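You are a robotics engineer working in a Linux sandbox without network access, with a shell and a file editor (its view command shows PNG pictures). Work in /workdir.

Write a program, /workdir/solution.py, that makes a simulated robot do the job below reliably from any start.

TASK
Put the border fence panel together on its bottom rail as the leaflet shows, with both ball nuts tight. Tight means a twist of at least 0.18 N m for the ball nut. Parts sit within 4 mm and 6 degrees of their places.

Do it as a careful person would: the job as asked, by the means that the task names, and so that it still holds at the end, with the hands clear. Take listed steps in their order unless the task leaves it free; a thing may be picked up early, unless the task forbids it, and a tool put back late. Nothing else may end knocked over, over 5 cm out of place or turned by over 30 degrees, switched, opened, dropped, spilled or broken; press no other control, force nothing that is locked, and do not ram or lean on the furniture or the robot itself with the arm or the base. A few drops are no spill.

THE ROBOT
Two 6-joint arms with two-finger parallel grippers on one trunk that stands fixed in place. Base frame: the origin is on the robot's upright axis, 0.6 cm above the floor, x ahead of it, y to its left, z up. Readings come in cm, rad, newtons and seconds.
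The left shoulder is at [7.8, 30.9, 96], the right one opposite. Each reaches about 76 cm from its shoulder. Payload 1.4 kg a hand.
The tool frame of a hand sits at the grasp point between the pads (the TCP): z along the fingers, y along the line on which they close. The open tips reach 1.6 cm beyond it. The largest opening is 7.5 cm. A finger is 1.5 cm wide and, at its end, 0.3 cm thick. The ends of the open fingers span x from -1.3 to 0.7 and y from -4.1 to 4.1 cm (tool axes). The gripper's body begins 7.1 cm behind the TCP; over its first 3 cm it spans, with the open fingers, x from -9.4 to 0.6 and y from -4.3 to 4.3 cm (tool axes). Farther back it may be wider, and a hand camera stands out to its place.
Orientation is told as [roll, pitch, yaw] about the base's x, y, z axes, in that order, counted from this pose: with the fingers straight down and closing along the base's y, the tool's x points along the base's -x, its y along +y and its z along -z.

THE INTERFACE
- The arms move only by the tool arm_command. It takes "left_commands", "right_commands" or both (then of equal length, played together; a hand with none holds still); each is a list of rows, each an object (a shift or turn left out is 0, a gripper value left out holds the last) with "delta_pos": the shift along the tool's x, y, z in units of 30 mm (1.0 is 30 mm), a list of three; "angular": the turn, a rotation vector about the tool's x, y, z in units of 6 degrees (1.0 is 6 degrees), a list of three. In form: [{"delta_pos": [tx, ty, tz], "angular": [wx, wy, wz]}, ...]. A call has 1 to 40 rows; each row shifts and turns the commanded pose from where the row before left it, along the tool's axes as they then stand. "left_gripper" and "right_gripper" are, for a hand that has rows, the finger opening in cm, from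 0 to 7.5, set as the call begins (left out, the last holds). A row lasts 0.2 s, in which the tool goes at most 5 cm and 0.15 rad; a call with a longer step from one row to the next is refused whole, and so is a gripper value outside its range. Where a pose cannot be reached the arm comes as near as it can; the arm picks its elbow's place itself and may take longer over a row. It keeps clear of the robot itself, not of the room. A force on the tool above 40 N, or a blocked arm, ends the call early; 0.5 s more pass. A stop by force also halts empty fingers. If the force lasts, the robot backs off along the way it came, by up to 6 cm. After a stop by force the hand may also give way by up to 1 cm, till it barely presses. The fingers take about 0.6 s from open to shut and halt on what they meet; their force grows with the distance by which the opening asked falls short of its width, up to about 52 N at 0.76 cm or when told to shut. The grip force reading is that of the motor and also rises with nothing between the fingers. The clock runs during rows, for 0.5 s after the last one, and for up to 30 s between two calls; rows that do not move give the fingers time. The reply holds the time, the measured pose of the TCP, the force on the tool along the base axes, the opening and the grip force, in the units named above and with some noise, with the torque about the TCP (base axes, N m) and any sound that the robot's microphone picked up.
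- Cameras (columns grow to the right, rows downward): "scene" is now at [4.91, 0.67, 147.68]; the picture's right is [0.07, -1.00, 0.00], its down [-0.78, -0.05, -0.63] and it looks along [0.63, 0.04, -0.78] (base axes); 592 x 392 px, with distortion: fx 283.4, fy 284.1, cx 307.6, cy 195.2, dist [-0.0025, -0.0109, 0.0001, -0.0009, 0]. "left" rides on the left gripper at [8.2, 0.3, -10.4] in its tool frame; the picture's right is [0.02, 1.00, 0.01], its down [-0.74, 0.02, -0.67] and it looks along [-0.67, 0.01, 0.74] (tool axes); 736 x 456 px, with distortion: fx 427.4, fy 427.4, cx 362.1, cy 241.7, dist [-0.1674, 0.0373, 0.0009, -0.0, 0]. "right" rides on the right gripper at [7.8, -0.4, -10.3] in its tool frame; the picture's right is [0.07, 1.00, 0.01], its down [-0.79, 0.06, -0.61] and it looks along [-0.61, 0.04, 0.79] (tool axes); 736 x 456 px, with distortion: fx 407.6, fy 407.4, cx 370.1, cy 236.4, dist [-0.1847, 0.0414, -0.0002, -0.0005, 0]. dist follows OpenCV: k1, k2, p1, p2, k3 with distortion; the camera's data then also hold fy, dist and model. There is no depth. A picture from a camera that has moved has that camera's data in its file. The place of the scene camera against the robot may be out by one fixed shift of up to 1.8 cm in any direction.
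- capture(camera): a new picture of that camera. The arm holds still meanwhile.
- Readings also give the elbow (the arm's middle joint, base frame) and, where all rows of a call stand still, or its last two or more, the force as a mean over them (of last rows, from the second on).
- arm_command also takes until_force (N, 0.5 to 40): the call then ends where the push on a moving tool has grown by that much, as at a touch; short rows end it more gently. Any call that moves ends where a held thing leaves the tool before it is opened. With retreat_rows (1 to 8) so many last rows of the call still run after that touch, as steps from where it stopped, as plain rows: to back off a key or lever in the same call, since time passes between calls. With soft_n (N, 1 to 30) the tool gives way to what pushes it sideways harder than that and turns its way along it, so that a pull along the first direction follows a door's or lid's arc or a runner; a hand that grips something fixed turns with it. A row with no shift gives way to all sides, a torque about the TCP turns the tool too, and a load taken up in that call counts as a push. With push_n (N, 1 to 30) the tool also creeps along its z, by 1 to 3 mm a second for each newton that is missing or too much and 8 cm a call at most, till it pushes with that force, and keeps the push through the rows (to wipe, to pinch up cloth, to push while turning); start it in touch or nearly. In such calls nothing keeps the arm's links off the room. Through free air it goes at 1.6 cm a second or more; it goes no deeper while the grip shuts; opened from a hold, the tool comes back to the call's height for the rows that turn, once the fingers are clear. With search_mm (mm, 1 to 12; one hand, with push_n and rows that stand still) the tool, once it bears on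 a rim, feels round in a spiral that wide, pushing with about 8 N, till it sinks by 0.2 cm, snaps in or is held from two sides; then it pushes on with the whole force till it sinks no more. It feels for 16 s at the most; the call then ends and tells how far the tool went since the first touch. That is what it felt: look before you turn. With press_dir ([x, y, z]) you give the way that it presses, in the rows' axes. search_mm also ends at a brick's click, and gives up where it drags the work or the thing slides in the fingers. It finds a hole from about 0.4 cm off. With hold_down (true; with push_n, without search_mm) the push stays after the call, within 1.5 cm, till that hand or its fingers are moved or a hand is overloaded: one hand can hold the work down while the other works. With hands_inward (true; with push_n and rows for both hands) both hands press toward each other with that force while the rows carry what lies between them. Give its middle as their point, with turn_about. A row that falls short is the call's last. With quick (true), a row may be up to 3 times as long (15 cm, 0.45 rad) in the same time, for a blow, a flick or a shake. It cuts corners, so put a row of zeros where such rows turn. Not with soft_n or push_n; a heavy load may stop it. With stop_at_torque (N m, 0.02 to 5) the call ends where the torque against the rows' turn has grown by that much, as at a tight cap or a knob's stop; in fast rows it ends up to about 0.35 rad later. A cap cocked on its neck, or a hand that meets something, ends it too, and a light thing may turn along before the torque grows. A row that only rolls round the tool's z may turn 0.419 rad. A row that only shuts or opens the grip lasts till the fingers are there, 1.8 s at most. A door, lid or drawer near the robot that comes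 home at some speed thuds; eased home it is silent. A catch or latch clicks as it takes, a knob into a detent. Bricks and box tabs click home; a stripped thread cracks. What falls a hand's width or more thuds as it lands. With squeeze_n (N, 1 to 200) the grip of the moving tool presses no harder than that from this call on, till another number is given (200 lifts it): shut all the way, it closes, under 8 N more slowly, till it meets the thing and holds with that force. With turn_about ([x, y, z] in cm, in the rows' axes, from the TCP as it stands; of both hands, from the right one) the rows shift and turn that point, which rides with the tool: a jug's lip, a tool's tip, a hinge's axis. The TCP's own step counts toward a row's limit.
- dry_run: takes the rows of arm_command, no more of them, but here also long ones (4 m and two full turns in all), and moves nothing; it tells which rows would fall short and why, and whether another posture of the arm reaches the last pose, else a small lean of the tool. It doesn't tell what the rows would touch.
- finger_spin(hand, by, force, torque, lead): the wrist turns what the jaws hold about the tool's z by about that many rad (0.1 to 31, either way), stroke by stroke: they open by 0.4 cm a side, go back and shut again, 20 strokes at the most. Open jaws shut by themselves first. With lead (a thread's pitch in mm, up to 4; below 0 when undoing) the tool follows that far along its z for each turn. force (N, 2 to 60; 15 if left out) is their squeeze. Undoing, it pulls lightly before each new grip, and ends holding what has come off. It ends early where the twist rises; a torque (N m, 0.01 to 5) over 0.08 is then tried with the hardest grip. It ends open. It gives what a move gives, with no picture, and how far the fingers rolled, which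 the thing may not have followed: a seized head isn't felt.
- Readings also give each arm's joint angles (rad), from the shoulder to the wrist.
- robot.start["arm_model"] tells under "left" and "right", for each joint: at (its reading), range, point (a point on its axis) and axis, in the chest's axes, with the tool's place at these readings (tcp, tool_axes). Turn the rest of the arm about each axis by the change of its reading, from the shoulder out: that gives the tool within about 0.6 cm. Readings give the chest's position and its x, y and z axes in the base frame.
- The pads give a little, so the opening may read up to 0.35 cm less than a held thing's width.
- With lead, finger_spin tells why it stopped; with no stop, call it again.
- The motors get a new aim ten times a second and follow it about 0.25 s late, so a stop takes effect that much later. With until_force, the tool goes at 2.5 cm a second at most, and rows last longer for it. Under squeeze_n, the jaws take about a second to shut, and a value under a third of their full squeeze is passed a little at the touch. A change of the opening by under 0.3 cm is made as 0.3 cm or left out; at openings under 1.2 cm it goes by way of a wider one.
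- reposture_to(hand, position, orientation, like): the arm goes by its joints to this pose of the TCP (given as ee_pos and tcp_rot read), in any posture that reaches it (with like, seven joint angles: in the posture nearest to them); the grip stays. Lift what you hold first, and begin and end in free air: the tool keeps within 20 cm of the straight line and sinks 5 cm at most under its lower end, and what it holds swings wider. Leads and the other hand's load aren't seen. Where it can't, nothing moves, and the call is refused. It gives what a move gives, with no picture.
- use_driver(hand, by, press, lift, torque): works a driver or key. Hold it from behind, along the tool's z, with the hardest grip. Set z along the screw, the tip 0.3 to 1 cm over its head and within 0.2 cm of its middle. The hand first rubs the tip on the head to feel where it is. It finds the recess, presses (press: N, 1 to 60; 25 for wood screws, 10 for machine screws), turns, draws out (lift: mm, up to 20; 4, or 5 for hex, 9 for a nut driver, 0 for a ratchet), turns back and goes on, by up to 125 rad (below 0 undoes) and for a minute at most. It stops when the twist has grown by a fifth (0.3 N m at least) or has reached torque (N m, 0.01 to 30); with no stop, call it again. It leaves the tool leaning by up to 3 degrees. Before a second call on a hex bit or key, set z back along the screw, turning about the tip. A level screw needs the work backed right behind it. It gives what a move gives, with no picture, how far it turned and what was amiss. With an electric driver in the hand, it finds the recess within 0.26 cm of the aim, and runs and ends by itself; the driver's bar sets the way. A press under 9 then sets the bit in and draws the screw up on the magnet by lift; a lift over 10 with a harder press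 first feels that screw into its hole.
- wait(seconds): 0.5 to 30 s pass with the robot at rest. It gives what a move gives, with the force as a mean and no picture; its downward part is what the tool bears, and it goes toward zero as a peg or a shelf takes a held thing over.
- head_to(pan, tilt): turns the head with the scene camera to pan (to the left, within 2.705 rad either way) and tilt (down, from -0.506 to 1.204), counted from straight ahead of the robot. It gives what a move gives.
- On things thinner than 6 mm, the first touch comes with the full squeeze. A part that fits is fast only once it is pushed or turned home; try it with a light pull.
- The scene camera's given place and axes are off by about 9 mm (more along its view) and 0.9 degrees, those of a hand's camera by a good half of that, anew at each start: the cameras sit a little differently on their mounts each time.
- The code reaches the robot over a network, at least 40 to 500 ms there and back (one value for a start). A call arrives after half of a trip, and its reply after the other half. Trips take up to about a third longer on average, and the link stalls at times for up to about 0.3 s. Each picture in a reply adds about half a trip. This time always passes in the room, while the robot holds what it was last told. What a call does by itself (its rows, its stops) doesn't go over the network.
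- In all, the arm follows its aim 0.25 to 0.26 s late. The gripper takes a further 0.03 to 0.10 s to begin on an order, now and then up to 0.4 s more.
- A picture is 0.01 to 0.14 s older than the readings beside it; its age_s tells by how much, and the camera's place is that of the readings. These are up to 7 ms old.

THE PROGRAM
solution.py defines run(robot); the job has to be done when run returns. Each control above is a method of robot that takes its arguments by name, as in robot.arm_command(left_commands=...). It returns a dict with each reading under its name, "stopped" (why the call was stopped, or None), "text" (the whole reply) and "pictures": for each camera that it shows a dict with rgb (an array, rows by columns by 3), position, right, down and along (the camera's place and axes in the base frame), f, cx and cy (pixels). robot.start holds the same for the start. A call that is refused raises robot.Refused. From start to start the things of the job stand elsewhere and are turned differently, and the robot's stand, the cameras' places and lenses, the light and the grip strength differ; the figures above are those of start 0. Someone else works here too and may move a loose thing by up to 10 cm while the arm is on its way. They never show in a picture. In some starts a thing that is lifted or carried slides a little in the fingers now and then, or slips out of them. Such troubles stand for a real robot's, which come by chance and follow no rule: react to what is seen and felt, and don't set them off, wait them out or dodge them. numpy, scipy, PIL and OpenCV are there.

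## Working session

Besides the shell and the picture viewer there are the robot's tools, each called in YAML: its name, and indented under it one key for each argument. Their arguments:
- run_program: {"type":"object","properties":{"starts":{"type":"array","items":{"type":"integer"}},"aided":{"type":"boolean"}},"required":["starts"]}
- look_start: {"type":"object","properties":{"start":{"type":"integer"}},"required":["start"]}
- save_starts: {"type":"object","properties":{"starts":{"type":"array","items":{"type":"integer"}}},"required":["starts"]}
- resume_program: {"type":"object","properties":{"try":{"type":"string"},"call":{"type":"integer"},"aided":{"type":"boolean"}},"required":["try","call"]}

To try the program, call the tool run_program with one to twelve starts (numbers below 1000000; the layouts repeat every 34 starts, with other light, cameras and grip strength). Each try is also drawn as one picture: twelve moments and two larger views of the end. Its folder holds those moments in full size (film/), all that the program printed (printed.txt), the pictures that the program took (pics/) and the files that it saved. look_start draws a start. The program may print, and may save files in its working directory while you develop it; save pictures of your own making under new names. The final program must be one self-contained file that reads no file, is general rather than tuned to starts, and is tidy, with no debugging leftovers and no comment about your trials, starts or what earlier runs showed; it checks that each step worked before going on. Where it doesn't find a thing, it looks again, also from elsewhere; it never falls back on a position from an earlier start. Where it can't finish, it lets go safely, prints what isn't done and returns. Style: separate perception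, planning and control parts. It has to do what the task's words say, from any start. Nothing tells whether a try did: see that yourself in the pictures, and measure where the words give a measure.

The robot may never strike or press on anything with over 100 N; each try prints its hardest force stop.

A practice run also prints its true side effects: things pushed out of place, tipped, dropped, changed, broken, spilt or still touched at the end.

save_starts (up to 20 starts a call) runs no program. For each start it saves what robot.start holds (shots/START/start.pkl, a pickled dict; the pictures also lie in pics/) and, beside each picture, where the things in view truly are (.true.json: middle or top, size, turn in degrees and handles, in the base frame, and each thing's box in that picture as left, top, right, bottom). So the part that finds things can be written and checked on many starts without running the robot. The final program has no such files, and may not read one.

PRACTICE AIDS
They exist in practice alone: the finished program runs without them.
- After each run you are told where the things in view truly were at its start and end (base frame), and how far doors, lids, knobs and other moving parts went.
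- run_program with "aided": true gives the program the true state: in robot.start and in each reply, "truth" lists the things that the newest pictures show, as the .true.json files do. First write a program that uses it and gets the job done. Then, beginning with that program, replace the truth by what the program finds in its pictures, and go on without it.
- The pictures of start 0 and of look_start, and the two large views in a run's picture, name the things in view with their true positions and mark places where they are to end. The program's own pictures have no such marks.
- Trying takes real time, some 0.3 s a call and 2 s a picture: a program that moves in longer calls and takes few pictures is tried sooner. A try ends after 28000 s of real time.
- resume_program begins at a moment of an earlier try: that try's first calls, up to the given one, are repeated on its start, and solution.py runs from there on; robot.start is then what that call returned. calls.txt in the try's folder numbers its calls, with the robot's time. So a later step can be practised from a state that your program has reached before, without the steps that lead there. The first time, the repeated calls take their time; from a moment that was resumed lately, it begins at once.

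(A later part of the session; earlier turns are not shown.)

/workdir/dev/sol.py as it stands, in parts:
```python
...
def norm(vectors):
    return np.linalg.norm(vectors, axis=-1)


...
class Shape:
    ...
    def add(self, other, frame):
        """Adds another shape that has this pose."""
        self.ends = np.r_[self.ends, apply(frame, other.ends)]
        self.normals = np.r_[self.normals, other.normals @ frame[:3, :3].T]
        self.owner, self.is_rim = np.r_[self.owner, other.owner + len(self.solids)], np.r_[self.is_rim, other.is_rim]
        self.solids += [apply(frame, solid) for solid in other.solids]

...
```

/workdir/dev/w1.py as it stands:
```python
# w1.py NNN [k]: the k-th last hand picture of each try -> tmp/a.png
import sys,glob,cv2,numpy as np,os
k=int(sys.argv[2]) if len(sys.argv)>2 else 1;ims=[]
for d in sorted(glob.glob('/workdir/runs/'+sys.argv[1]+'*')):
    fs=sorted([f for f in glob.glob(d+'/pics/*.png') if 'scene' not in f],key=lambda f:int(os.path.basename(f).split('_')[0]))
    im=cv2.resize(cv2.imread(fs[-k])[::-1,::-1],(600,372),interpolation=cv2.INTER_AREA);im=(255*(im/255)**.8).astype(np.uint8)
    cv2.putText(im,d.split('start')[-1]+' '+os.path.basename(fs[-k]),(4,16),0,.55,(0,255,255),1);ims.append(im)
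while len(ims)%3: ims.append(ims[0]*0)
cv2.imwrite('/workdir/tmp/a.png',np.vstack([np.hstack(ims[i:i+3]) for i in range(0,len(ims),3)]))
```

run_program:
  starts: [279,280,281,282,283,284,285,286,287,288,289,290]
  aided: false

```text
start 279: the program ran to its end; ended at 1711 s after 892 calls; force stops 0; side effects: none; picture: runs/066_start279/film.png
truly, at the start (base frame, cm): bottom rail middle [46.5, -5.5, 76.7], turned -90.0 degrees; picket shoe middle [47.4, 43.9, 75.8], turned 54.0 degrees; plain picket middle [50.0, 35.7, 85.2], turned 103.0 degrees; bud finial middle [53.9, -34.4, 78.8], turned -46.0 degrees; picket shoe middle [44.8, 55.9, 75.8], turned -17.0 degrees; twisted picket middle [52.8, 30.4, 86.2], turned -176.0 degrees; bud finial middle [28.9, -37.6, 78.8], turned 132.0 degrees; picket shoe middle [73.1, 37.2, 75.8], turned -85.0 degrees; twisted picket middle [50.5, 26.3, 86.2], turned 12.0 degrees; bud finial middle [37.6, -35.7, 78.8], turned 120.0 degrees; picket shoe middle [26.5, 2.5, 75.8], turned -156.0 degrees; plain picket middle [53.2, 19.2, 85.2], turned 98.0 degrees; bud finial middle [48.6, -51.4, 78.8], turned -86.0 degrees; end post middle [43.7, 31.1, 84.5], turned 92.0 degrees; end post middle [44.0, 23.4, 84.5], turned 92.0 degrees; punched top rail middle [42.6, -26.7, 77.6], turned -12.0 degrees
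truly, at the end (base frame, cm): bottom rail middle [46.5, -5.5, 76.7], turned -90.0 degrees; picket shoe middle [46.5, -8.2, 79.3], turned 90.0 degrees; plain picket middle [46.5, -13.6, 85.5], turned 90.0 degrees; bud finial middle [46.5, -2.8, 98.1], turned -90.0 degrees; picket shoe middle [46.5, -2.9, 79.3], turned -90.0 degrees; twisted picket middle [46.5, -8.2, 86.5], turned 180.0 degrees; bud finial middle [46.5, -8.2, 98.1], turned 90.0 degrees; picket shoe middle [46.4, -13.6, 79.3], turned -90.0 degrees; twisted picket middle [46.5, -2.8, 86.5], turned 0.0 degrees; bud finial middle [46.5, -13.6, 96.2], turned 90.0 degrees; picket shoe middle [46.5, 2.5, 79.3], turned -90.0 degrees; plain picket middle [46.5, 2.5, 85.5], turned 90.0 degrees; bud finial middle [46.5, 2.6, 96.2], turned -91.0 degrees; end post middle [46.5, 7.9, 84.8], turned -2.0 degrees; end post middle [46.4, -19.0, 84.8], turned 88.0 degrees; punched top rail middle [46.5, -5.5, 91.9], turned 90.0 degrees
The panel is together and both ball nuts are tight.

start 280: the program ran to its end; ended at 1668 s after 874 calls; force stops 0; side effects: none; picture: runs/066_start280/film.png
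truly, at the start (base frame, cm): bottom rail middle [46.4, 10.3, 76.4], turned -80.0 degrees; picket shoe middle [24.8, 42.3, 76.4], turned 7.0 degrees; plain picket middle [44.7, 52.4, 85.6], turned 100.0 degrees; bud finial middle [42.5, -29.5, 78.6], turned 57.0 degrees; picket shoe middle [62.2, 50.0, 75.4], turned -27.0 degrees; twisted picket middle [45.1, 46.4, 86.7], turned -81.0 degrees; bud finial middle [33.8, -24.7, 78.6], turned -82.0 degrees; picket shoe middle [28.0, 13.4, 75.4], turned 62.0 degrees; twisted picket middle [45.6, 40.4, 86.7], turned 95.0 degrees; bud finial middle [43.3, -20.9, 78.6], turned 123.0 degrees; picket shoe middle [28.5, 22.2, 75.4], turned 160.0 degrees; plain picket middle [46.1, 34.4, 85.6], turned 8.0 degrees; bud finial middle [52.6, -16.1, 78.6], turned 167.0 degrees; end post middle [35.2, 46.7, 84.8], turned 95.0 degrees; end post middle [35.9, 38.4, 84.8], turned -87.0 degrees; punched top rail middle [44.1, -13.1, 77.2], turned -169.0 degrees
truly, at the end (base frame, cm): bottom rail middle [46.4, 10.3, 76.4], turned -80.0 degrees; picket shoe middle [46.9, 7.5, 79.2], turned -80.0 degrees; plain picket middle [47.9, 1.7, 85.9], turned 100.0 degrees; bud finial middle [46.8, 7.5, 99.6], turned 100.0 degrees; picket shoe middle [47.9, 1.7, 79.2], turned -80.0 degrees; twisted picket middle [46.9, 7.4, 87.0], turned -80.0 degrees; bud finial middle [45.9, 13.1, 99.6], turned 11.0 degrees; picket shoe middle [44.8, 19.0, 79.2], turned 11.0 degrees; twisted picket middle [45.9, 13.2, 87.0], turned 100.0 degrees; bud finial middle [44.8, 19.0, 97.5], turned -170.0 degrees; picket shoe middle [45.9, 13.2, 79.2], turned 101.0 degrees; plain picket middle [44.8, 18.9, 85.9], turned 10.0 degrees; bud finial middle [47.9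, 1.7, 97.5], turned -170.0 degrees; end post middle [49.0, -4.0, 85.2], turned 99.0 degrees; end post middle [43.8, 24.7, 85.2], turned -81.0 degrees; punched top rail middle [46.4, 10.3, 92.9], turned 100.0 degrees
The panel is together and both ball nuts are tight.

start 281: the program ran to its end; ended at 1831 s after 831 calls; force stops 0; side effects: none; picture: runs/066_start281/film.png
truly, at the start (base frame, cm): bottom rail middle [41.9, 3.8, 75.3], turned -89.0 degrees; picket shoe middle [27.9, 1.6, 74.3], turned -161.0 degrees; plain picket middle [42.0, 47.9, 84.4], turned -164.0 degrees; bud finial middle [32.6, -5.4, 76.5], turned -165.0 degrees; picket shoe middle [58.4, 15.1, 74.3], turned -54.0 degrees; twisted picket middle [43.5, 42.1, 85.4], turned -160.0 degrees; bud finial middle [37.1, -34.8, 77.5], turned 22.0 degrees; picket shoe middle [39.5, 28.5, 75.2], turned 148.0 degrees; twisted picket middle [42.6, 35.3, 85.4], turned 19.0 degrees; bud finial middle [47.6, -28.8, 77.5], turned 96.0 degrees; picket shoe middle [31.7, 47.0, 75.2], turned 81.0 degrees; plain picket middle [46.6, 30.6, 84.4], turned -69.0 degrees; bud finial middle [30.8, -29.6, 76.5], turned -33.0 degrees; end post middle [33.8, 40.6, 83.6], turned -77.0 degrees; end post middle [35.9, 32.7, 83.6], turned 105.0 degrees; punched top rail middle [47.0, -19.0, 76.1], turned 8.0 degrees
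truly, at the end (base frame, cm): bottom rail middle [41.9, 3.8, 75.3], turned -89.0 degrees; picket shoe middle [41.9, 12.5, 78.0], turned -89.0 degrees; plain picket middle [41.8, 12.5, 84.7], turned -179.0 degrees; bud finial middle [41.9, 12.4, 96.2], turned -89.0 degrees; picket shoe middle [42.0, 0.9, 78.0], turned -89.0 degrees; twisted picket middle [41.9, 6.7, 85.7], turned -179.0 degrees; bud finial middle [41.9, 6.8, 98.2], turned 1.0 degrees; picket shoe middle [42.1, -4.8, 78.0], turned 91.0 degrees; twisted picket middle [42.0, 0.9, 85.7], turned 1.0 degrees; bud finial middle [42.0, -4.8, 96.2], turned 91.0 degrees; picket shoe middle [42.0, 6.7, 78.0], turned 1.0 degrees; plain picket middle [42.0, -4.8, 84.7], turned -89.0 degrees; bud finial middle [42.0, 1.0, 98.2], turned -90.0 degrees; end post middle [41.8, 18.2, 83.9], turned -90.0 degrees; end post middle [42.1, -10.6, 83.9], turned 89.0 degrees; punched top rail middle [42.0, 3.7, 91.5], turned 91.0 degrees
The panel is together and both ball nuts are tight.

start 282: the program ran to its end; ended at 1750 s after 850 calls; force stops 0; side effects: none; picture: runs/066_start282/film.png
truly, at the start (base frame, cm): bottom rail middle [47.9, 2.4, 76.2], turned -89.0 degrees; picket shoe middle [37.4, 56.6, 75.3], turned 130.0 degrees; plain picket middle [47.4, 45.6, 85.2], turned 100.0 degrees; bud finial middle [38.1, -7.0, 77.4], turned 83.0 degrees; picket shoe middle [46.5, 22.3, 75.9], turned 93.0 degrees; twisted picket middle [48.4, 39.8, 86.2], turned 100.0 degrees; bud finial middle [69.6, -30.1, 77.4], turned -10.0 degrees; picket shoe middle [62.9, 27.6, 75.3], turned -65.0 degrees; twisted picket middle [49.4, 34.0, 86.2], turned 9.0 degrees; bud finial middle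 [45.5, -29.7, 78.3], turned -56.0 degrees; picket shoe middle [27.4, 9.9, 75.3], turned -82.0 degrees; plain picket middle [50.5, 28.2, 85.2], turned -164.0 degrees; bud finial middle [59.6, -40.3, 78.3], turned 110.0 degrees; end post middle [38.7, 39.2, 84.4], turned 100.0 degrees; end post middle [40.1, 31.2, 84.4], turned 100.0 degrees; punched top rail middle [47.4, -21.0, 76.5], turned 19.0 degrees
truly, at the end (base frame, cm): bottom rail middle [47.9, 2.4, 76.2], turned -89.0 degrees; picket shoe middle [47.7, 10.9, 78.9], turned 92.0 degrees; plain picket middle [47.8, 10.9, 85.5], turned 91.0 degrees; bud finial middle [47.7, 10.8, 96.8], turned 91.0 degrees; picket shoe middle [48.0, -6.2, 78.9], turned 90.0 degrees; twisted picket middle [47.8, 5.2, 86.5], turned 91.0 degrees; bud finial middle [47.9, 5.2, 98.9], turned 1.0 degrees; picket shoe middle [47.9, -0.5, 78.9], turned -89.0 degrees; twisted picket middle [47.9, -0.5, 86.5], turned 1.0 degrees; bud finial middle [47.9, -0.6, 98.9], turned -89.0 degrees; picket shoe middle [47.8, 5.2, 78.9], turned 1.0 degrees; plain picket middle [48.0, -6.1, 85.5], turned -179.0 degrees; bud finial middle [47.9, -6.1, 96.8], turned 91.0 degrees; end post middle [47.7, 16.6, 84.7], turned 89.0 degrees; end post middle [48.1, -11.9, 84.7], turned 89.0 degrees; punched top rail middle [47.8, 2.4, 92.3], turned 91.0 degrees
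The panel is together and both ball nuts are tight.

start 283: the program ran to its end; ended at 2080 s after 956 calls; force stops 0; side effects: none; picture: runs/066_start283/film.png
truly, at the start (base frame, cm): bottom rail middle [53.3, -0.6, 74.8], turned -89.0 degrees; picket shoe middle [52.3, 20.7, 74.8], turned -146.0 degrees; plain picket middle [54.2, 36.8, 83.1], turned 115.0 degrees; bud finial middle [54.5, -49.3, 76.8], turned 9.0 degrees; picket shoe middle [39.4, 25.4, 74.8], turned 52.0 degrees; twisted picket middle [56.9, 32.8, 84.0], turned -174.0 degrees; bud finial middle [31.3, -32.9, 75.9], turned 24.0 degrees; picket shoe middle [46.8, 39.9, 74.8], turned 39.0 degrees; twisted picket middle [54.7, 27.2, 84.0], turned 110.0 degrees; bud finial middle [47.9, -38.1, 76.8], turned 55.0 degrees; picket shoe middle [77.7, 32.3, 73.9], turned -47.0 degrees; plain picket middle [57.4, 21.9, 83.1], turned -94.0 degrees; bud finial middle [56.7, -20.9, 75.9], turned 119.0 degrees; end post middle [48.0, 33.4, 82.4], turned 93.0 degrees; end post middle [48.3, 25.9, 82.4], turned -178.0 degrees; punched top rail middle [50.6, -28.2, 75.5], turned 177.0 degrees
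truly, at the end (base frame, cm): bottom rail middle [53.3, -0.6, 74.8], turned -89.0 degrees; picket shoe middle [53.4, -3.2, 77.3], turned -178.0 degrees; plain picket middle [53.1, 7.3, 83.4], turned -178.0 degrees; bud finial middle [53.1, 7.3, 93.8], turned 1.0 degrees; picket shoe middle [53.1, 7.3, 77.3], turned 92.0 degrees; twisted picket middle [53.2, 2.1, 84.3], turned -178.0 degrees; bud finial middle [53.2, 2.1, 95.7], turned 92.0 degrees; picket shoe middle [53.3, 2.1, 77.3], turned 93.0 degrees; twisted picket middle [53.4, -3.2, 84.3], turned 92.0 degrees; bud finial middle [53.5, -8.4, 93.8], turned 92.0 degrees; picket shoe middle [53.5, -8.5, 77.3], turned -88.0 degrees; plain picket middle [53.5, -8.4, 83.4], turned -88.0 degrees; bud finial middle [53.4, -3.2, 95.7], turned 92.0 degrees; end post middle [53.0, 12.5, 82.7], turned 91.0 degrees; end post middle [53.7, -13.6, 82.7], turned -180.0 degrees; punched top rail middle [53.4, -0.5, 89.6], turned -88.0 degrees
Fitting the plain picket ahead of its turn, as what is due cannot be got at yet.
Fitting the twisted picket ahead of its turn, as what is due cannot be got at yet.
Fitting the twisted picket ahead of its turn, as what is due cannot be got at yet.
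The panel is together and both ball nuts are tight.

start 284: the program ran to its end; ended at 1909 s after 932 calls; force stops 0; side effects: none; picture: runs/066_start284/film.png
truly, at the start (base frame, cm): bottom rail middle [46.8, -10.6, 76.2], turned -99.0 degrees; picket shoe middle [37.3, -1.4, 75.2], turned 117.0 degrees; plain picket middle [60.6, 29.4, 85.3], turned 84.0 degrees; bud finial middle [31.5, -15.1, 77.4], turned 165.0 degrees; picket shoe middle [51.2, 49.5, 75.2], turned -159.0 degrees; twisted picket middle [60.0, 23.4, 86.3], turned 79.0 degrees; bud finial middle [35.2, -50.3, 78.4], turned -179.0 degrees; picket shoe middle [43.5, 14.8, 76.1], turned 156.0 degrees; twisted picket middle [59.4, 17.5, 86.3], turned -94.0 degrees; bud finial middle [40.1, -41.0, 78.4], turned 86.0 degrees; picket shoe middle [30.2, -6.0, 75.2], turned -124.0 degrees; plain picket middle [58.8, 11.6, 85.3], turned -2.0 degrees; bud finial middle [47.2, -29.5, 75.4], turned 109.0 degrees; end post middle [50.4, 25.5, 84.5], turned -97.0 degrees; end post middle [49.6, 17.3, 84.5], turned -3.0 degrees; punched top rail middle [45.5, -35.3, 77.0], turned 155.0 degrees
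truly, at the end (base frame, cm): bottom rail middle [46.8, -10.6, 76.2], turned -99.0 degrees; picket shoe middle [46.4, -13.4, 78.9], turned 82.0 degrees; plain picket middle [45.5, -19.1, 85.6], turned 81.0 degrees; bud finial middle [48.2, -2.0, 97.1], turned 81.0 degrees; picket shoe middle [48.2, -2.0, 78.9], turned 171.0 degrees; twisted picket middle [46.4, -13.4, 86.6], turned 81.0 degrees; bud finial middle [45.5, -19.2, 97.1], turned -99.0 degrees; picket shoe middle [45.5, -19.1, 78.9], turned 81.0 degrees; twisted picket middle [47.3, -7.8, 86.6], turned -99.0 degrees; bud finial middle [47.2, -7.8, 99.1], turned 81.0 degrees; picket shoe middle [47.2, -7.8, 78.9], turned 171.0 degrees; plain picket middle [48.2, -2.0, 85.6], turned -9.0 degrees; bud finial middle [46.3, -13.5, 99.1], turned 80.0 degrees; end post middle [49.1, 3.6, 84.8], turned -100.0 degrees; end post middle [44.6, -24.8, 84.8], turned -11.0 degrees; punched top rail middle [46.9, -10.7, 92.4], turned -99.0 degrees
Setback: the picket shoe is not to be seen where it was.
Setback: the ball nut points another way.
The panel is together and both ball nuts are tight.

start 285: the program ran to its end; ended at 1533 s after 783 calls; force stops 0; side effects: none; picture: runs/066_start285/film.png
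truly, at the start (base frame, cm): bottom rail middle [39.5, -2.0, 75.5], turned -86.0 degrees; picket shoe middle [27.3, 22.5, 75.5], turned 35.0 degrees; plain picket middle [48.3, 42.9, 84.8], turned 7.0 degrees; bud finial middle [25.8, -36.6, 77.6], turned 119.0 degrees; picket shoe middle [46.9, 20.1, 75.5], turned 177.0 degrees; twisted picket middle [48.5, 36.8, 85.9], turned 177.0 degrees; bud finial middle [29.6, -16.5, 76.8], turned -19.0 degrees; picket shoe middle [21.6, 38.6, 74.5], turned 128.0 degrees; twisted picket middle [48.7, 30.7, 85.9], turned -173.0 degrees; bud finial middle [38.8, -34.5, 77.6], turned -23.0 degrees; picket shoe middle [22.9, 47.8, 75.0], turned 146.0 degrees; plain picket middle [48.9, 24.6, 84.8], turned 92.0 degrees; bud finial middle [44.8, -40.6, 77.6], turned 54.0 degrees; end post middle [38.4, 37.6, 84.0], turned 94.0 degrees; end post middle [38.7, 29.2, 84.0], turned 92.0 degrees; punched top rail middle [41.1, -26.0, 76.1], turned -177.0 degrees
truly, at the end (base frame, cm): bottom rail middle [39.5, -2.0, 75.5], turned -86.0 degrees; picket shoe middle [38.8, 6.8, 78.3], turned 94.0 degrees; plain picket middle [38.8, 6.8, 85.1], turned 4.0 degrees; bud finial middle [39.7, -4.8, 99.0], turned 4.0 degrees; picket shoe middle [39.7, -4.9, 78.3], turned 95.0 degrees; twisted picket middle [39.3, 1.0, 86.2], turned -176.0 degrees; bud finial middle [38.8, 6.9, 96.9], turned 94.0 degrees; picket shoe middle [40.2, -10.8, 78.3], turned -86.0 degrees; twisted picket middle [39.7, -4.9, 86.2], turned -176.0 degrees; bud finial middle [40.2, -10.8, 96.9], turned 5.0 degrees; picket shoe middle [39.3, 1.0, 78.3], turned -176.0 degrees; plain picket middle [40.2, -10.8, 85.1], turned 94.0 degrees; bud finial middle [39.2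, 1.0, 99.0], turned 95.0 degrees; end post middle [40.6, -16.6, 84.4], turned 93.0 degrees; end post middle [38.4, 12.7, 84.4], turned 3.0 degrees; punched top rail middle [39.5, -1.9, 92.1], turned -85.0 degrees
The panel is together and both ball nuts are tight.

start 286: the program ran to its end; ended at 1848 s after 1033 calls; force stops 0; side effects: none; picture: runs/066_start286/film.png
truly, at the start (base frame, cm): bottom rail middle [54.5, 6.4, 76.2], turned -80.0 degrees; picket shoe middle [46.0, 46.5, 76.1], turned 45.0 degrees; plain picket middle [51.5, 46.9, 84.7], turned 89.0 degrees; bud finial middle [46.9, -30.0, 78.3], turned -50.0 degrees; picket shoe middle [30.3, 29.4, 76.1], turned -120.0 degrees; twisted picket middle [51.4, 41.4, 85.7], turned 176.0 degrees; bud finial middle [71.9, -32.0, 77.3], turned 24.0 degrees; picket shoe middle [39.8, 9.2, 75.3], turned -71.0 degrees; twisted picket middle [51.2, 35.8, 85.7], turned 177.0 degrees; bud finial middle [48.9, -25.2, 78.3], turned 147.0 degrees; picket shoe middle [24.5, 38.3, 75.3], turned 33.0 degrees; plain picket middle [51.1, 30.2, 84.7], turned 89.0 degrees; bud finial middle [39.3, -4.5, 77.3], turned 122.0 degrees; end post middle [42.3, 42.6, 84.0], turned -2.0 degrees; end post middle [42.1, 34.9, 84.0], turned 89.0 degrees; punched top rail middle [50.8, -17.0, 77.0], turned -170.0 degrees
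truly, at the end (base frame, cm): bottom rail middle [54.5, 6.4, 76.2], turned -80.0 degrees; picket shoe middle [56.0, -1.6, 78.7], turned 10.0 degrees; plain picket middle [56.0, -1.6, 85.0], turned 100.0 degrees; bud finial middle [55.9, -1.6, 95.7], turned -80.0 degrees; picket shoe middle [54.0, 9.0, 78.7], turned -170.0 degrees; twisted picket middle [55.0, 3.7, 86.0], turned -170.0 degrees; bud finial middle [55.0, 3.7, 97.7], turned 10.0 degrees; picket shoe middle [53.1, 14.3, 78.7], turned 10.0 degrees; twisted picket middle [54.0, 9.0, 86.0], turned -170.0 degrees; bud finial middle [54.0, 9.0, 97.7], turned -169.0 degrees; picket shoe middle [55.0, 3.7, 78.7], turned 100.0 degrees; plain picket middle [53.1, 14.3, 85.0], turned 100.0 degrees; bud finial middle [53.1, 14.4, 95.7], turned -170.0 degrees; end post middle [56.9, -6.9, 84.3], turned 9.0 degrees; end post middle [52.1, 19.6, 84.3], turned 99.0 degrees; punched top rail middle [54.5, 6.3, 91.4], turned -80.0 degrees
Setback: the ball nut is not in the fingers.
Setback: the ball nut is not in the fingers.
The panel is together and both ball nuts are tight.

start 287: the program ran to its end; ended at 1560 s after 771 calls; force stops 0; side effects: none; picture: runs/066_start287/film.png
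truly, at the start (base frame, cm): bottom rail middle [45.9, 3.1, 75.5], turned -82.0 degrees; picket shoe middle [23.6, 35.6, 74.6], turned -5.0 degrees; plain picket middle [48.6, 44.2, 83.7], turned -89.0 degrees; bud finial middle [51.8, -14.6, 76.6], turned 38.0 degrees; picket shoe middle [34.2, 16.0, 74.6], turned 6.0 degrees; twisted picket middle [48.5, 38.7, 84.7], turned 91.0 degrees; bud finial middle [38.0, -38.1, 77.5], turned -46.0 degrees; picket shoe middle [27.9, 45.8, 75.4], turned -84.0 degrees; twisted picket middle [45.5, 33.3, 84.7], turned -118.0 degrees; bud finial middle [49.0, -27.3, 77.5], turned 169.0 degrees; picket shoe middle [41.3, 47.5, 75.4], turned -151.0 degrees; plain picket middle [48.1, 27.9, 83.7], turned 174.0 degrees; bud finial middle [44.3, -28.8, 77.5], turned 12.0 degrees; end post middle [39.6, 40.1, 83.0], turned 88.0 degrees; end post middle [39.4, 32.6, 83.0], turned -1.0 degrees; punched top rail middle [50.3, -21.2, 75.9], turned 167.0 degrees
truly, at the end (base frame, cm): bottom rail middle [45.9, 3.1, 75.5], turned -82.0 degrees; picket shoe middle [47.0, -4.7, 77.9], turned -82.0 degrees; plain picket middle [44.9, 10.9, 84.0], turned -172.0 degrees; bud finial middle [46.3, 0.5, 96.3], turned -83.0 degrees; picket shoe middle [44.8, 10.8, 77.9], turned 8.0 degrees; twisted picket middle [45.6, 5.7, 85.0], turned 98.0 degrees; bud finial middle [45.6, 5.7, 96.3], turned 8.0 degrees; picket shoe middle [45.6, 5.7, 77.9], turned -171.0 degrees; twisted picket middle [46.3, 0.5, 85.0], turned -82.0 degrees; bud finial middle [47.0, -4.6, 94.4], turned -173.0 degrees; picket shoe middle [46.3, 0.5, 77.9], turned -82.0 degrees; plain picket middle [47.0, -4.7, 84.0], turned -172.0 degrees; bud finial middle [44.8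, 10.9, 94.4], turned 7.0 degrees; end post middle [47.7, -9.9, 83.3], turned 96.0 degrees; end post middle [44.2, 16.1, 83.3], turned -84.0 degrees; punched top rail middle [45.9, 3.1, 90.2], turned -82.0 degrees
The panel is together and both ball nuts are tight.

start 288: the program ran to its end; ended at 1630 s after 793 calls; force stops 0; side effects: none; picture: runs/066_start288/film.png
truly, at the start (base frame, cm): bottom rail middle [37.7, -2.8, 76.2], turned -90.0 degrees; picket shoe middle [36.9, 49.5, 75.3], turned -152.0 degrees; plain picket middle [46.4, 36.9, 84.9], turned 92.0 degrees; bud finial middle [37.7, -49.2, 78.3], turned -138.0 degrees; picket shoe middle [25.1, 34.3, 76.1], turned -12.0 degrees; twisted picket middle [46.7, 31.2, 85.9], turned 4.0 degrees; bud finial middle [24.3, -54.6, 77.4], turned 127.0 degrees; picket shoe middle [22.6, 49.2, 75.3], turned 160.0 degrees; twisted picket middle [46.9, 25.5, 85.9], turned 92.0 degrees; bud finial middle [41.6, -35.1, 78.3], turned -121.0 degrees; picket shoe middle [64.6, 30.9, 75.3], turned 61.0 degrees; plain picket middle [47.1, 19.8, 84.9], turned 92.0 degrees; bud finial middle [44.3, -48.2, 78.3], turned 167.0 degrees; end post middle [37.3, 31.9, 84.2], turned 92.0 degrees; end post middle [37.6, 24.1, 84.2], turned -88.0 degrees; punched top rail middle [39.8, -28.2, 76.9], turned 9.0 degrees
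truly, at the end (base frame, cm): bottom rail middle [37.7, -2.8, 76.2], turned -90.0 degrees; picket shoe middle [37.7, 5.4, 78.8], turned -180.0 degrees; plain picket middle [37.8, -11.0, 85.2], turned 90.0 degrees; bud finial middle [37.6, 5.5, 96.2], turned 0.0 degrees; picket shoe middle [37.8, -5.5, 78.8], turned -89.0 degrees; twisted picket middle [37.7, -5.5, 86.2], turned 0.0 degrees; bud finial middle [37.7, -5.6, 98.1], turned -89.0 degrees; picket shoe middle [37.7, -0.1, 78.8], turned -180.0 degrees; twisted picket middle [37.7, -0.1, 86.2], turned 90.0 degrees; bud finial middle [37.7, -0.1, 98.1], turned -90.0 degrees; picket shoe middle [37.8, -11.1, 78.8], turned 0.0 degrees; plain picket middle [37.7, 5.5, 85.2], turned 90.0 degrees; bud finial middle [37.8, -11.1, 96.2], turned -179.0 degrees; end post middle [37.8, -16.6, 84.5], turned 89.0 degrees; end post middle [37.7, 11.0, 84.5], turned 179.0 degrees; punched top rail middle [37.7, -2.8, 91.7], turned 90.0 degrees
Setback: the picket shoe is not to be seen where it was.
The panel is together and both ball nuts are tight.

start 289: the program ran to its end; ended at 1776 s after 829 calls; force stops 0; side effects: none; picture: runs/066_start289/film.png
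truly, at the start (base frame, cm): bottom rail middle [40.8, 29.5, 75.7], turned -75.0 degrees; picket shoe middle [26.9, 76.1, 74.8], turned 8.0 degrees; plain picket middle [37.9, 67.5, 84.1], turned -164.0 degrees; bud finial middle [22.7, 26.9, 76.9], turned 7.0 degrees; picket shoe middle [27.3, 66.2, 75.7], turned 114.0 degrees; twisted picket middle [39.1, 62.1, 85.1], turned 13.0 degrees; bud finial middle [50.9, 11.8, 76.9], turned -71.0 degrees; picket shoe middle [35.8, 59.7, 75.7], turned -57.0 degrees; twisted picket middle [40.2, 56.7, 85.1], turned -72.0 degrees; bud finial middle [40.8, -8.7, 77.7], turned -11.0 degrees; picket shoe middle [32.2, 67.3, 75.7], turned -11.0 degrees; plain picket middle [41.4, 51.3, 84.1], turned -74.0 degrees; bud finial middle [55.4, -14.0, 77.7], turned 156.0 degrees; end post middle [30.0, 61.3, 83.4], turned 102.0 degrees; end post middle [31.6, 53.8, 83.4], turned 102.0 degrees; punched top rail middle [42.4, -2.3, 76.1], turned 164.0 degrees
truly, at the end (base frame, cm): bottom rail middle [40.8, 29.5, 75.7], turned -75.0 degrees; picket shoe middle [38.8, 37.2, 78.3], turned 15.0 degrees; plain picket middle [42.8, 21.8, 84.4], turned -165.0 degrees; bud finial middle [41.5, 26.9, 96.9], turned 105.0 degrees; picket shoe middle [40.2, 32.0, 78.3], turned 15.0 degrees; twisted picket middle [41.5, 26.9, 85.4], turned 15.0 degrees; bud finial middle [42.8, 21.8, 95.0], turned -75.0 degrees; picket shoe middle [42.9, 21.8, 78.3], turned -76.0 degrees; twisted picket middle [40.1, 32.1, 85.4], turned -75.0 degrees; bud finial middle [38.8, 37.2, 95.0], turned 15.0 degrees; picket shoe middle [41.5, 26.9, 78.3], turned 105.0 degrees; plain picket middle [38.8, 37.2, 84.4], turned -75.0 degrees; bud finial middle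 [40.1, 32.1, 96.9], turned -165.0 degrees; end post middle [44.2, 16.6, 83.7], turned 104.0 degrees; end post middle [37.5, 42.4, 83.7], turned 13.0 degrees; punched top rail middle [40.7, 29.5, 90.7], turned 105.0 degrees
The panel is together and both ball nuts are tight.

start 290: the program ran to its end; ended at 1641 s after 848 calls; force stops 0; side effects: none; picture: runs/066_start290/film.png
truly, at the start (base frame, cm): bottom rail middle [46.0, -10.5, 76.2], turned -109.0 degrees; picket shoe middle [44.2, 31.5, 76.2], turned -61.0 degrees; plain picket middle [55.3, 29.2, 84.8], turned -12.0 degrees; bud finial middle [44.1, -53.5, 78.3], turned -153.0 degrees; picket shoe middle [40.8, 43.1, 75.3], turned 151.0 degrees; bud finial middle [63.1, -45.6, 77.4], turned 152.0 degrees; picket shoe middle [31.0, -0.4, 75.3], turned -37.0 degrees; twisted picket middle [53.6, 18.0, 85.8], turned 166.0 degrees; bud finial middle [37.1, -40.4, 78.3], turned -22.0 degrees; picket shoe middle [49.0, 8.8, 76.2], turned 113.0 degrees; plain picket middle [52.8, 12.4, 84.8], turned 166.0 degrees; bud finial middle [27.6, -16.4, 77.4], turned -24.0 degrees; end post middle [45.4, 26.0, 84.1], turned 81.0 degrees; end post middle [44.3, 18.3, 84.1], turned -101.0 degrees; punched top rail middle [40.3, -34.1, 77.1], turned -2.0 degrees; ball nut middle [52.3, -57.3, 75.9], turned -62.0 degrees
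truly, at the end (base frame, cm): bottom rail middle [46.0, -10.5, 76.2], turned -109.0 degrees; picket shoe middle [43.4, -18.2, 78.8], turned -18.0 degrees; plain picket middle [48.6, -2.7, 85.1], turned -19.0 degrees; bud finial middle [43.4, -18.2, 96.0], turned -108.0 degrees; picket shoe middle [46.8, -7.9, 78.8], turned 71.0 degrees; twisted picket middle [46.8, -7.9, 86.1], turned 71.0 degrees; bud finial middle [46.8, -7.9, 97.9], turned 161.0 degrees; picket shoe middle [48.6, -2.7, 78.8], turned -109.0 degrees; twisted picket middle [45.1, -13.1, 86.1], turned 162.0 degrees; bud finial middle [48.6, -2.7, 96.0], turned -19.0 degrees; picket shoe middle [45.1, -13.0, 78.8], turned 72.0 degrees; plain picket middle [43.4, -18.2, 85.1], turned 161.0 degrees; bud finial middle [45.1, -13.0, 97.9], turned -108.0 degrees; end post middle [50.3, 2.5, 84.4], turned 70.0 degrees; end post middle [41.6, -23.4, 84.4], turned 160.0 degrees; punched top rail middle [46.0, -10.6, 91.6], turned 71.0 degrees
Setback: the picket shoe is not to be seen where it was.
The panel is together and both ball nuts are tight.
```

```bash
cd /workdir/dev
cat > v1.py <<'E'
import numpy as np
def check(D):
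  for s,(rail,parts) in D.items():
    r=np.array(rail[:3]);a=np.radians(rail[3]);u=np.array([np.cos(a),np.sin(a)]);v=np.array([-u[1],u[0]])
    P=[p.split() for p in parts.split(';')];posts=[np.array(p[1:3],float) for p in P if p[0]=='e'];k=np.linalg.norm(posts[0]-posts[1])/28
    worst=wa=0;seats=set()
    for n,*q in P:
        q=np.array(q,float);d=q[:3]-r;x,y=d[:2]@u,d[:2]@v
        xs=np.array({'s':[-8.4,-2.8,2.8,8.4],'f':[-8.4,-2.8,2.8,8.4],'p':[-8.4,8.4],'t':[-2.8,2.8],'e':[-14,14],'r':[0]}[n]);x0=xs[abs(xs*k-x).argmin()]
        z0={'s':2.65,'p':9.15,'t':10.15,'e':8.4,'r':15.8,'f':20.3 if abs(x0)>5 else 22.3}[n]
        worst=max(worst,np.linalg.norm([x-k*x0,y,d[2]-k*z0]));wa=max(wa,abs((q[3]-rail[3]+45)%90-45));seats.add((n,x0))
    print(s,'seats',len(seats),'k %.3f worst %.1f mm %.0f deg'%(k,10*worst,wa))
E
python3 - <<'E'
from v1 import check
check({
279:([46.5,-5.5,76.7,-90],'s 46.5 -8.2 79.3 90;p 46.5 -13.6 85.5 90;f 46.5 -2.8 98.1 -90;s 46.5 -2.9 79.3 -90;t 46.5 -8.2 86.5 180;f 46.5 -8.2 98.1 90;s 46.4 -13.6 79.3 -90;t 46.5 -2.8 86.5 0;f 46.5 -13.6 96.2 90;s 46.5 2.5 79.3 -90;p 46.5 2.5 85.5 90;f 46.5 2.6 96.2 -91;e 46.5 7.9 84.8 -2;e 46.4 -19.0 84.8 88;r 46.5 -5.5 91.9 90'),
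280:([46.4,10.3,76.4,-80],'s 46.9 7.5 79.2 -80;p 47.9 1.7 85.9 100;f 46.8 7.5 99.6 100;s 47.9 1.7 79.2 -80;t 46.9 7.4 87.0 -80;f 45.9 13.1 99.6 11;s 44.8 19.0 79.2 11;t 45.9 13.2 87.0 100;f 44.8 19.0 97.5 -170;s 45.9 13.2 79.2 101;p 44.8 18.9 85.9 10;f 47.9 1.7 97.5 -170;e 49.0 -4.0 85.2 99;e 43.8 24.7 85.2 -81;r 46.4 10.3 92.9 100'),
281:([41.9,3.8,75.3,-89],'s 41.9 12.5 78.0 -89;p 41.8 12.5 84.7 -179;f 41.9 12.4 96.2 -89;s 42.0 0.9 78.0 -89;t 41.9 6.7 85.7 -179;f 41.9 6.8 98.2 1;s 42.1 -4.8 78.0 91;t 42.0 0.9 85.7 1;f 42.0 -4.8 96.2 91;s 42.0 6.7 78.0 1;p 42.0 -4.8 84.7 -89;f 42.0 1.0 98.2 -90;e 41.8 18.2 83.9 -90;e 42.1 -10.6 83.9 89;r 42.0 3.7 91.5 91'),
282:([47.9,2.4,76.2,-89],'s 47.7 10.9 78.9 92;p 47.8 10.9 85.5 91;f 47.7 10.8 96.8 91;s 48.0 -6.2 78.9 90;t 47.8 5.2 86.5 91;f 47.9 5.2 98.9 1;s 47.9 -0.5 78.9 -89;t 47.9 -0.5 86.5 1;f 47.9 -0.6 98.9 -89;s 47.8 5.2 78.9 1;p 48.0 -6.1 85.5 -179;f 47.9 -6.1 96.8 91;e 47.7 16.6 84.7 89;e 48.1 -11.9 84.7 89;r 47.8 2.4 92.3 91'),
283:([53.3,-0.6,74.8,-89],'s 53.4 -3.2 77.3 -178;p 53.1 7.3 83.4 -178;f 53.1 7.3 93.8 1;s 53.1 7.3 77.3 92;t 53.2 2.1 84.3 -178;f 53.2 2.1 95.7 92;s 53.3 2.1 77.3 93;t 53.4 -3.2 84.3 92;f 53.5 -8.4 93.8 92;s 53.5 -8.5 77.3 -88;p 53.5 -8.4 83.4 -88;f 53.4 -3.2 95.7 92;e 53.0 12.5 82.7 91;e 53.7 -13.6 82.7 -180;r 53.4 -0.5 89.6 -88'),
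284:([46.8,-10.6,76.2,-99],'s 46.4 -13.4 78.9 82;p 45.5 -19.1 85.6 81;f 48.2 -2.0 97.1 81;s 48.2 -2.0 78.9 171;t 46.4 -13.4 86.6 81;f 45.5 -19.2 97.1 -99;s 45.5 -19.1 78.9 81;t 47.3 -7.8 86.6 -99;f 47.2 -7.8 99.1 81;s 47.2 -7.8 78.9 171;p 48.2 -2.0 85.6 -9;f 46.3 -13.5 99.1 80;e 49.1 3.6 84.8 -100;e 44.6 -24.8 84.8 -11;r 46.9 -10.7 92.4 -99'),
285:([39.5,-2.0,75.5,-86],'s 38.8 6.8 78.3 94;p 38.8 6.8 85.1 4;f 39.7 -4.8 99.0 4;s 39.7 -4.9 78.3 95;t 39.3 1.0 86.2 -176;f 38.8 6.9 96.9 94;s 40.2 -10.8 78.3 -86;t 39.7 -4.9 86.2 -176;f 40.2 -10.8 96.9 5;s 39.3 1.0 78.3 -176;p 40.2 -10.8 85.1 94;f 39.2 1.0 99.0 95;e 40.6 -16.6 84.4 93;e 38.4 12.7 84.4 3;r 39.5 -1.9 92.1 -85'),
286:([54.5,6.4,76.2,-80],'s 56.0 -1.6 78.7 10;p 56.0 -1.6 85.0 100;f 55.9 -1.6 95.7 -80;s 54.0 9.0 78.7 -170;t 55.0 3.7 86.0 -170;f 55.0 3.7 97.7 10;s 53.1 14.3 78.7 10;t 54.0 9.0 86.0 -170;f 54.0 9.0 97.7 -169;s 55.0 3.7 78.7 100;p 53.1 14.3 85.0 100;f 53.1 14.4 95.7 -170;e 56.9 -6.9 84.3 9;e 52.1 19.6 84.3 99;r 54.5 6.3 91.4 -80'),
287:([45.9,3.1,75.5,-82],'s 47.0 -4.7 77.9 -82;p 44.9 10.9 84.0 -172;f 46.3 0.5 96.3 -83;s 44.8 10.8 77.9 8;t 45.6 5.7 85.0 98;f 45.6 5.7 96.3 8;s 45.6 5.7 77.9 -171;t 46.3 0.5 85.0 -82;f 47.0 -4.6 94.4 -173;s 46.3 0.5 77.9 -82;p 47.0 -4.7 84.0 -172;f 44.8 10.9 94.4 7;e 47.7 -9.9 83.3 96;e 44.2 16.1 83.3 -84;r 45.9 3.1 90.2 -82'),
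288:([37.7,-2.8,76.2,-90],'s 37.7 5.4 78.8 -180;p 37.8 -11.0 85.2 90;f 37.6 5.5 96.2 0;s 37.8 -5.5 78.8 -89;t 37.7 -5.5 86.2 0;f 37.7 -5.6 98.1 -89;s 37.7 -0.1 78.8 -180;t 37.7 -0.1 86.2 90;f 37.7 -0.1 98.1 -90;s 37.8 -11.1 78.8 0;p 37.7 5.5 85.2 90;f 37.8 -11.1 96.2 -179;e 37.8 -16.6 84.5 89;e 37.7 11.0 84.5 179;r 37.7 -2.8 91.7 90'),
289:([40.8,29.5,75.7,-75],'s 38.8 37.2 78.3 15;p 42.8 21.8 84.4 -165;f 41.5 26.9 96.9 105;s 40.2 32.0 78.3 15;t 41.5 26.9 85.4 15;f 42.8 21.8 95.0 -75;s 42.9 21.8 78.3 -76;t 40.1 32.1 85.4 -75;f 38.8 37.2 95.0 15;s 41.5 26.9 78.3 105;p 38.8 37.2 84.4 -75;f 40.1 32.1 96.9 -165;e 44.2 16.6 83.7 104;e 37.5 42.4 83.7 13;r 40.7 29.5 90.7 105'),
290:([46.0,-10.5,76.2,-109],'s 43.4 -18.2 78.8 -18;p 48.6 -2.7 85.1 -19;f 43.4 -18.2 96.0 -108;s 46.8 -7.9 78.8 71;t 46.8 -7.9 86.1 71;f 46.8 -7.9 97.9 161;s 48.6 -2.7 78.8 -109;t 45.1 -13.1 86.1 162;f 48.6 -2.7 96.0 -19;s 45.1 -13.0 78.8 72;p 43.4 -18.2 85.1 161;f 45.1 -13.0 97.9 -108;e 50.3 2.5 84.4 70;e 41.6 -23.4 84.4 160;r 46.0 -10.6 91.6 71')})
E
python3 w1.py 066
```

```text
279 seats 15 k 0.961 worst 1.2 mm 2 deg
280 seats 15 k 1.042 worst 1.3 mm 1 deg
281 seats 15 k 1.029 worst 1.6 mm 2 deg
282 seats 15 k 1.018 worst 1.7 mm 2 deg
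283 seats 15 k 0.932 worst 1.9 mm 2 deg
284 seats 15 k 1.027 worst 1.4 mm 2 deg
285 seats 15 k 1.049 worst 1.7 mm 1 deg
286 seats 15 k 0.962 worst 1.2 mm 1 deg
287 seats 15 k 0.937 worst 1.5 mm 2 deg
288 seats 15 k 0.986 worst 1.3 mm 1 deg
289 seats 15 k 0.952 worst 1.5 mm 2 deg
290 seats 15 k 0.976 worst 1.7 mm 1 deg
```

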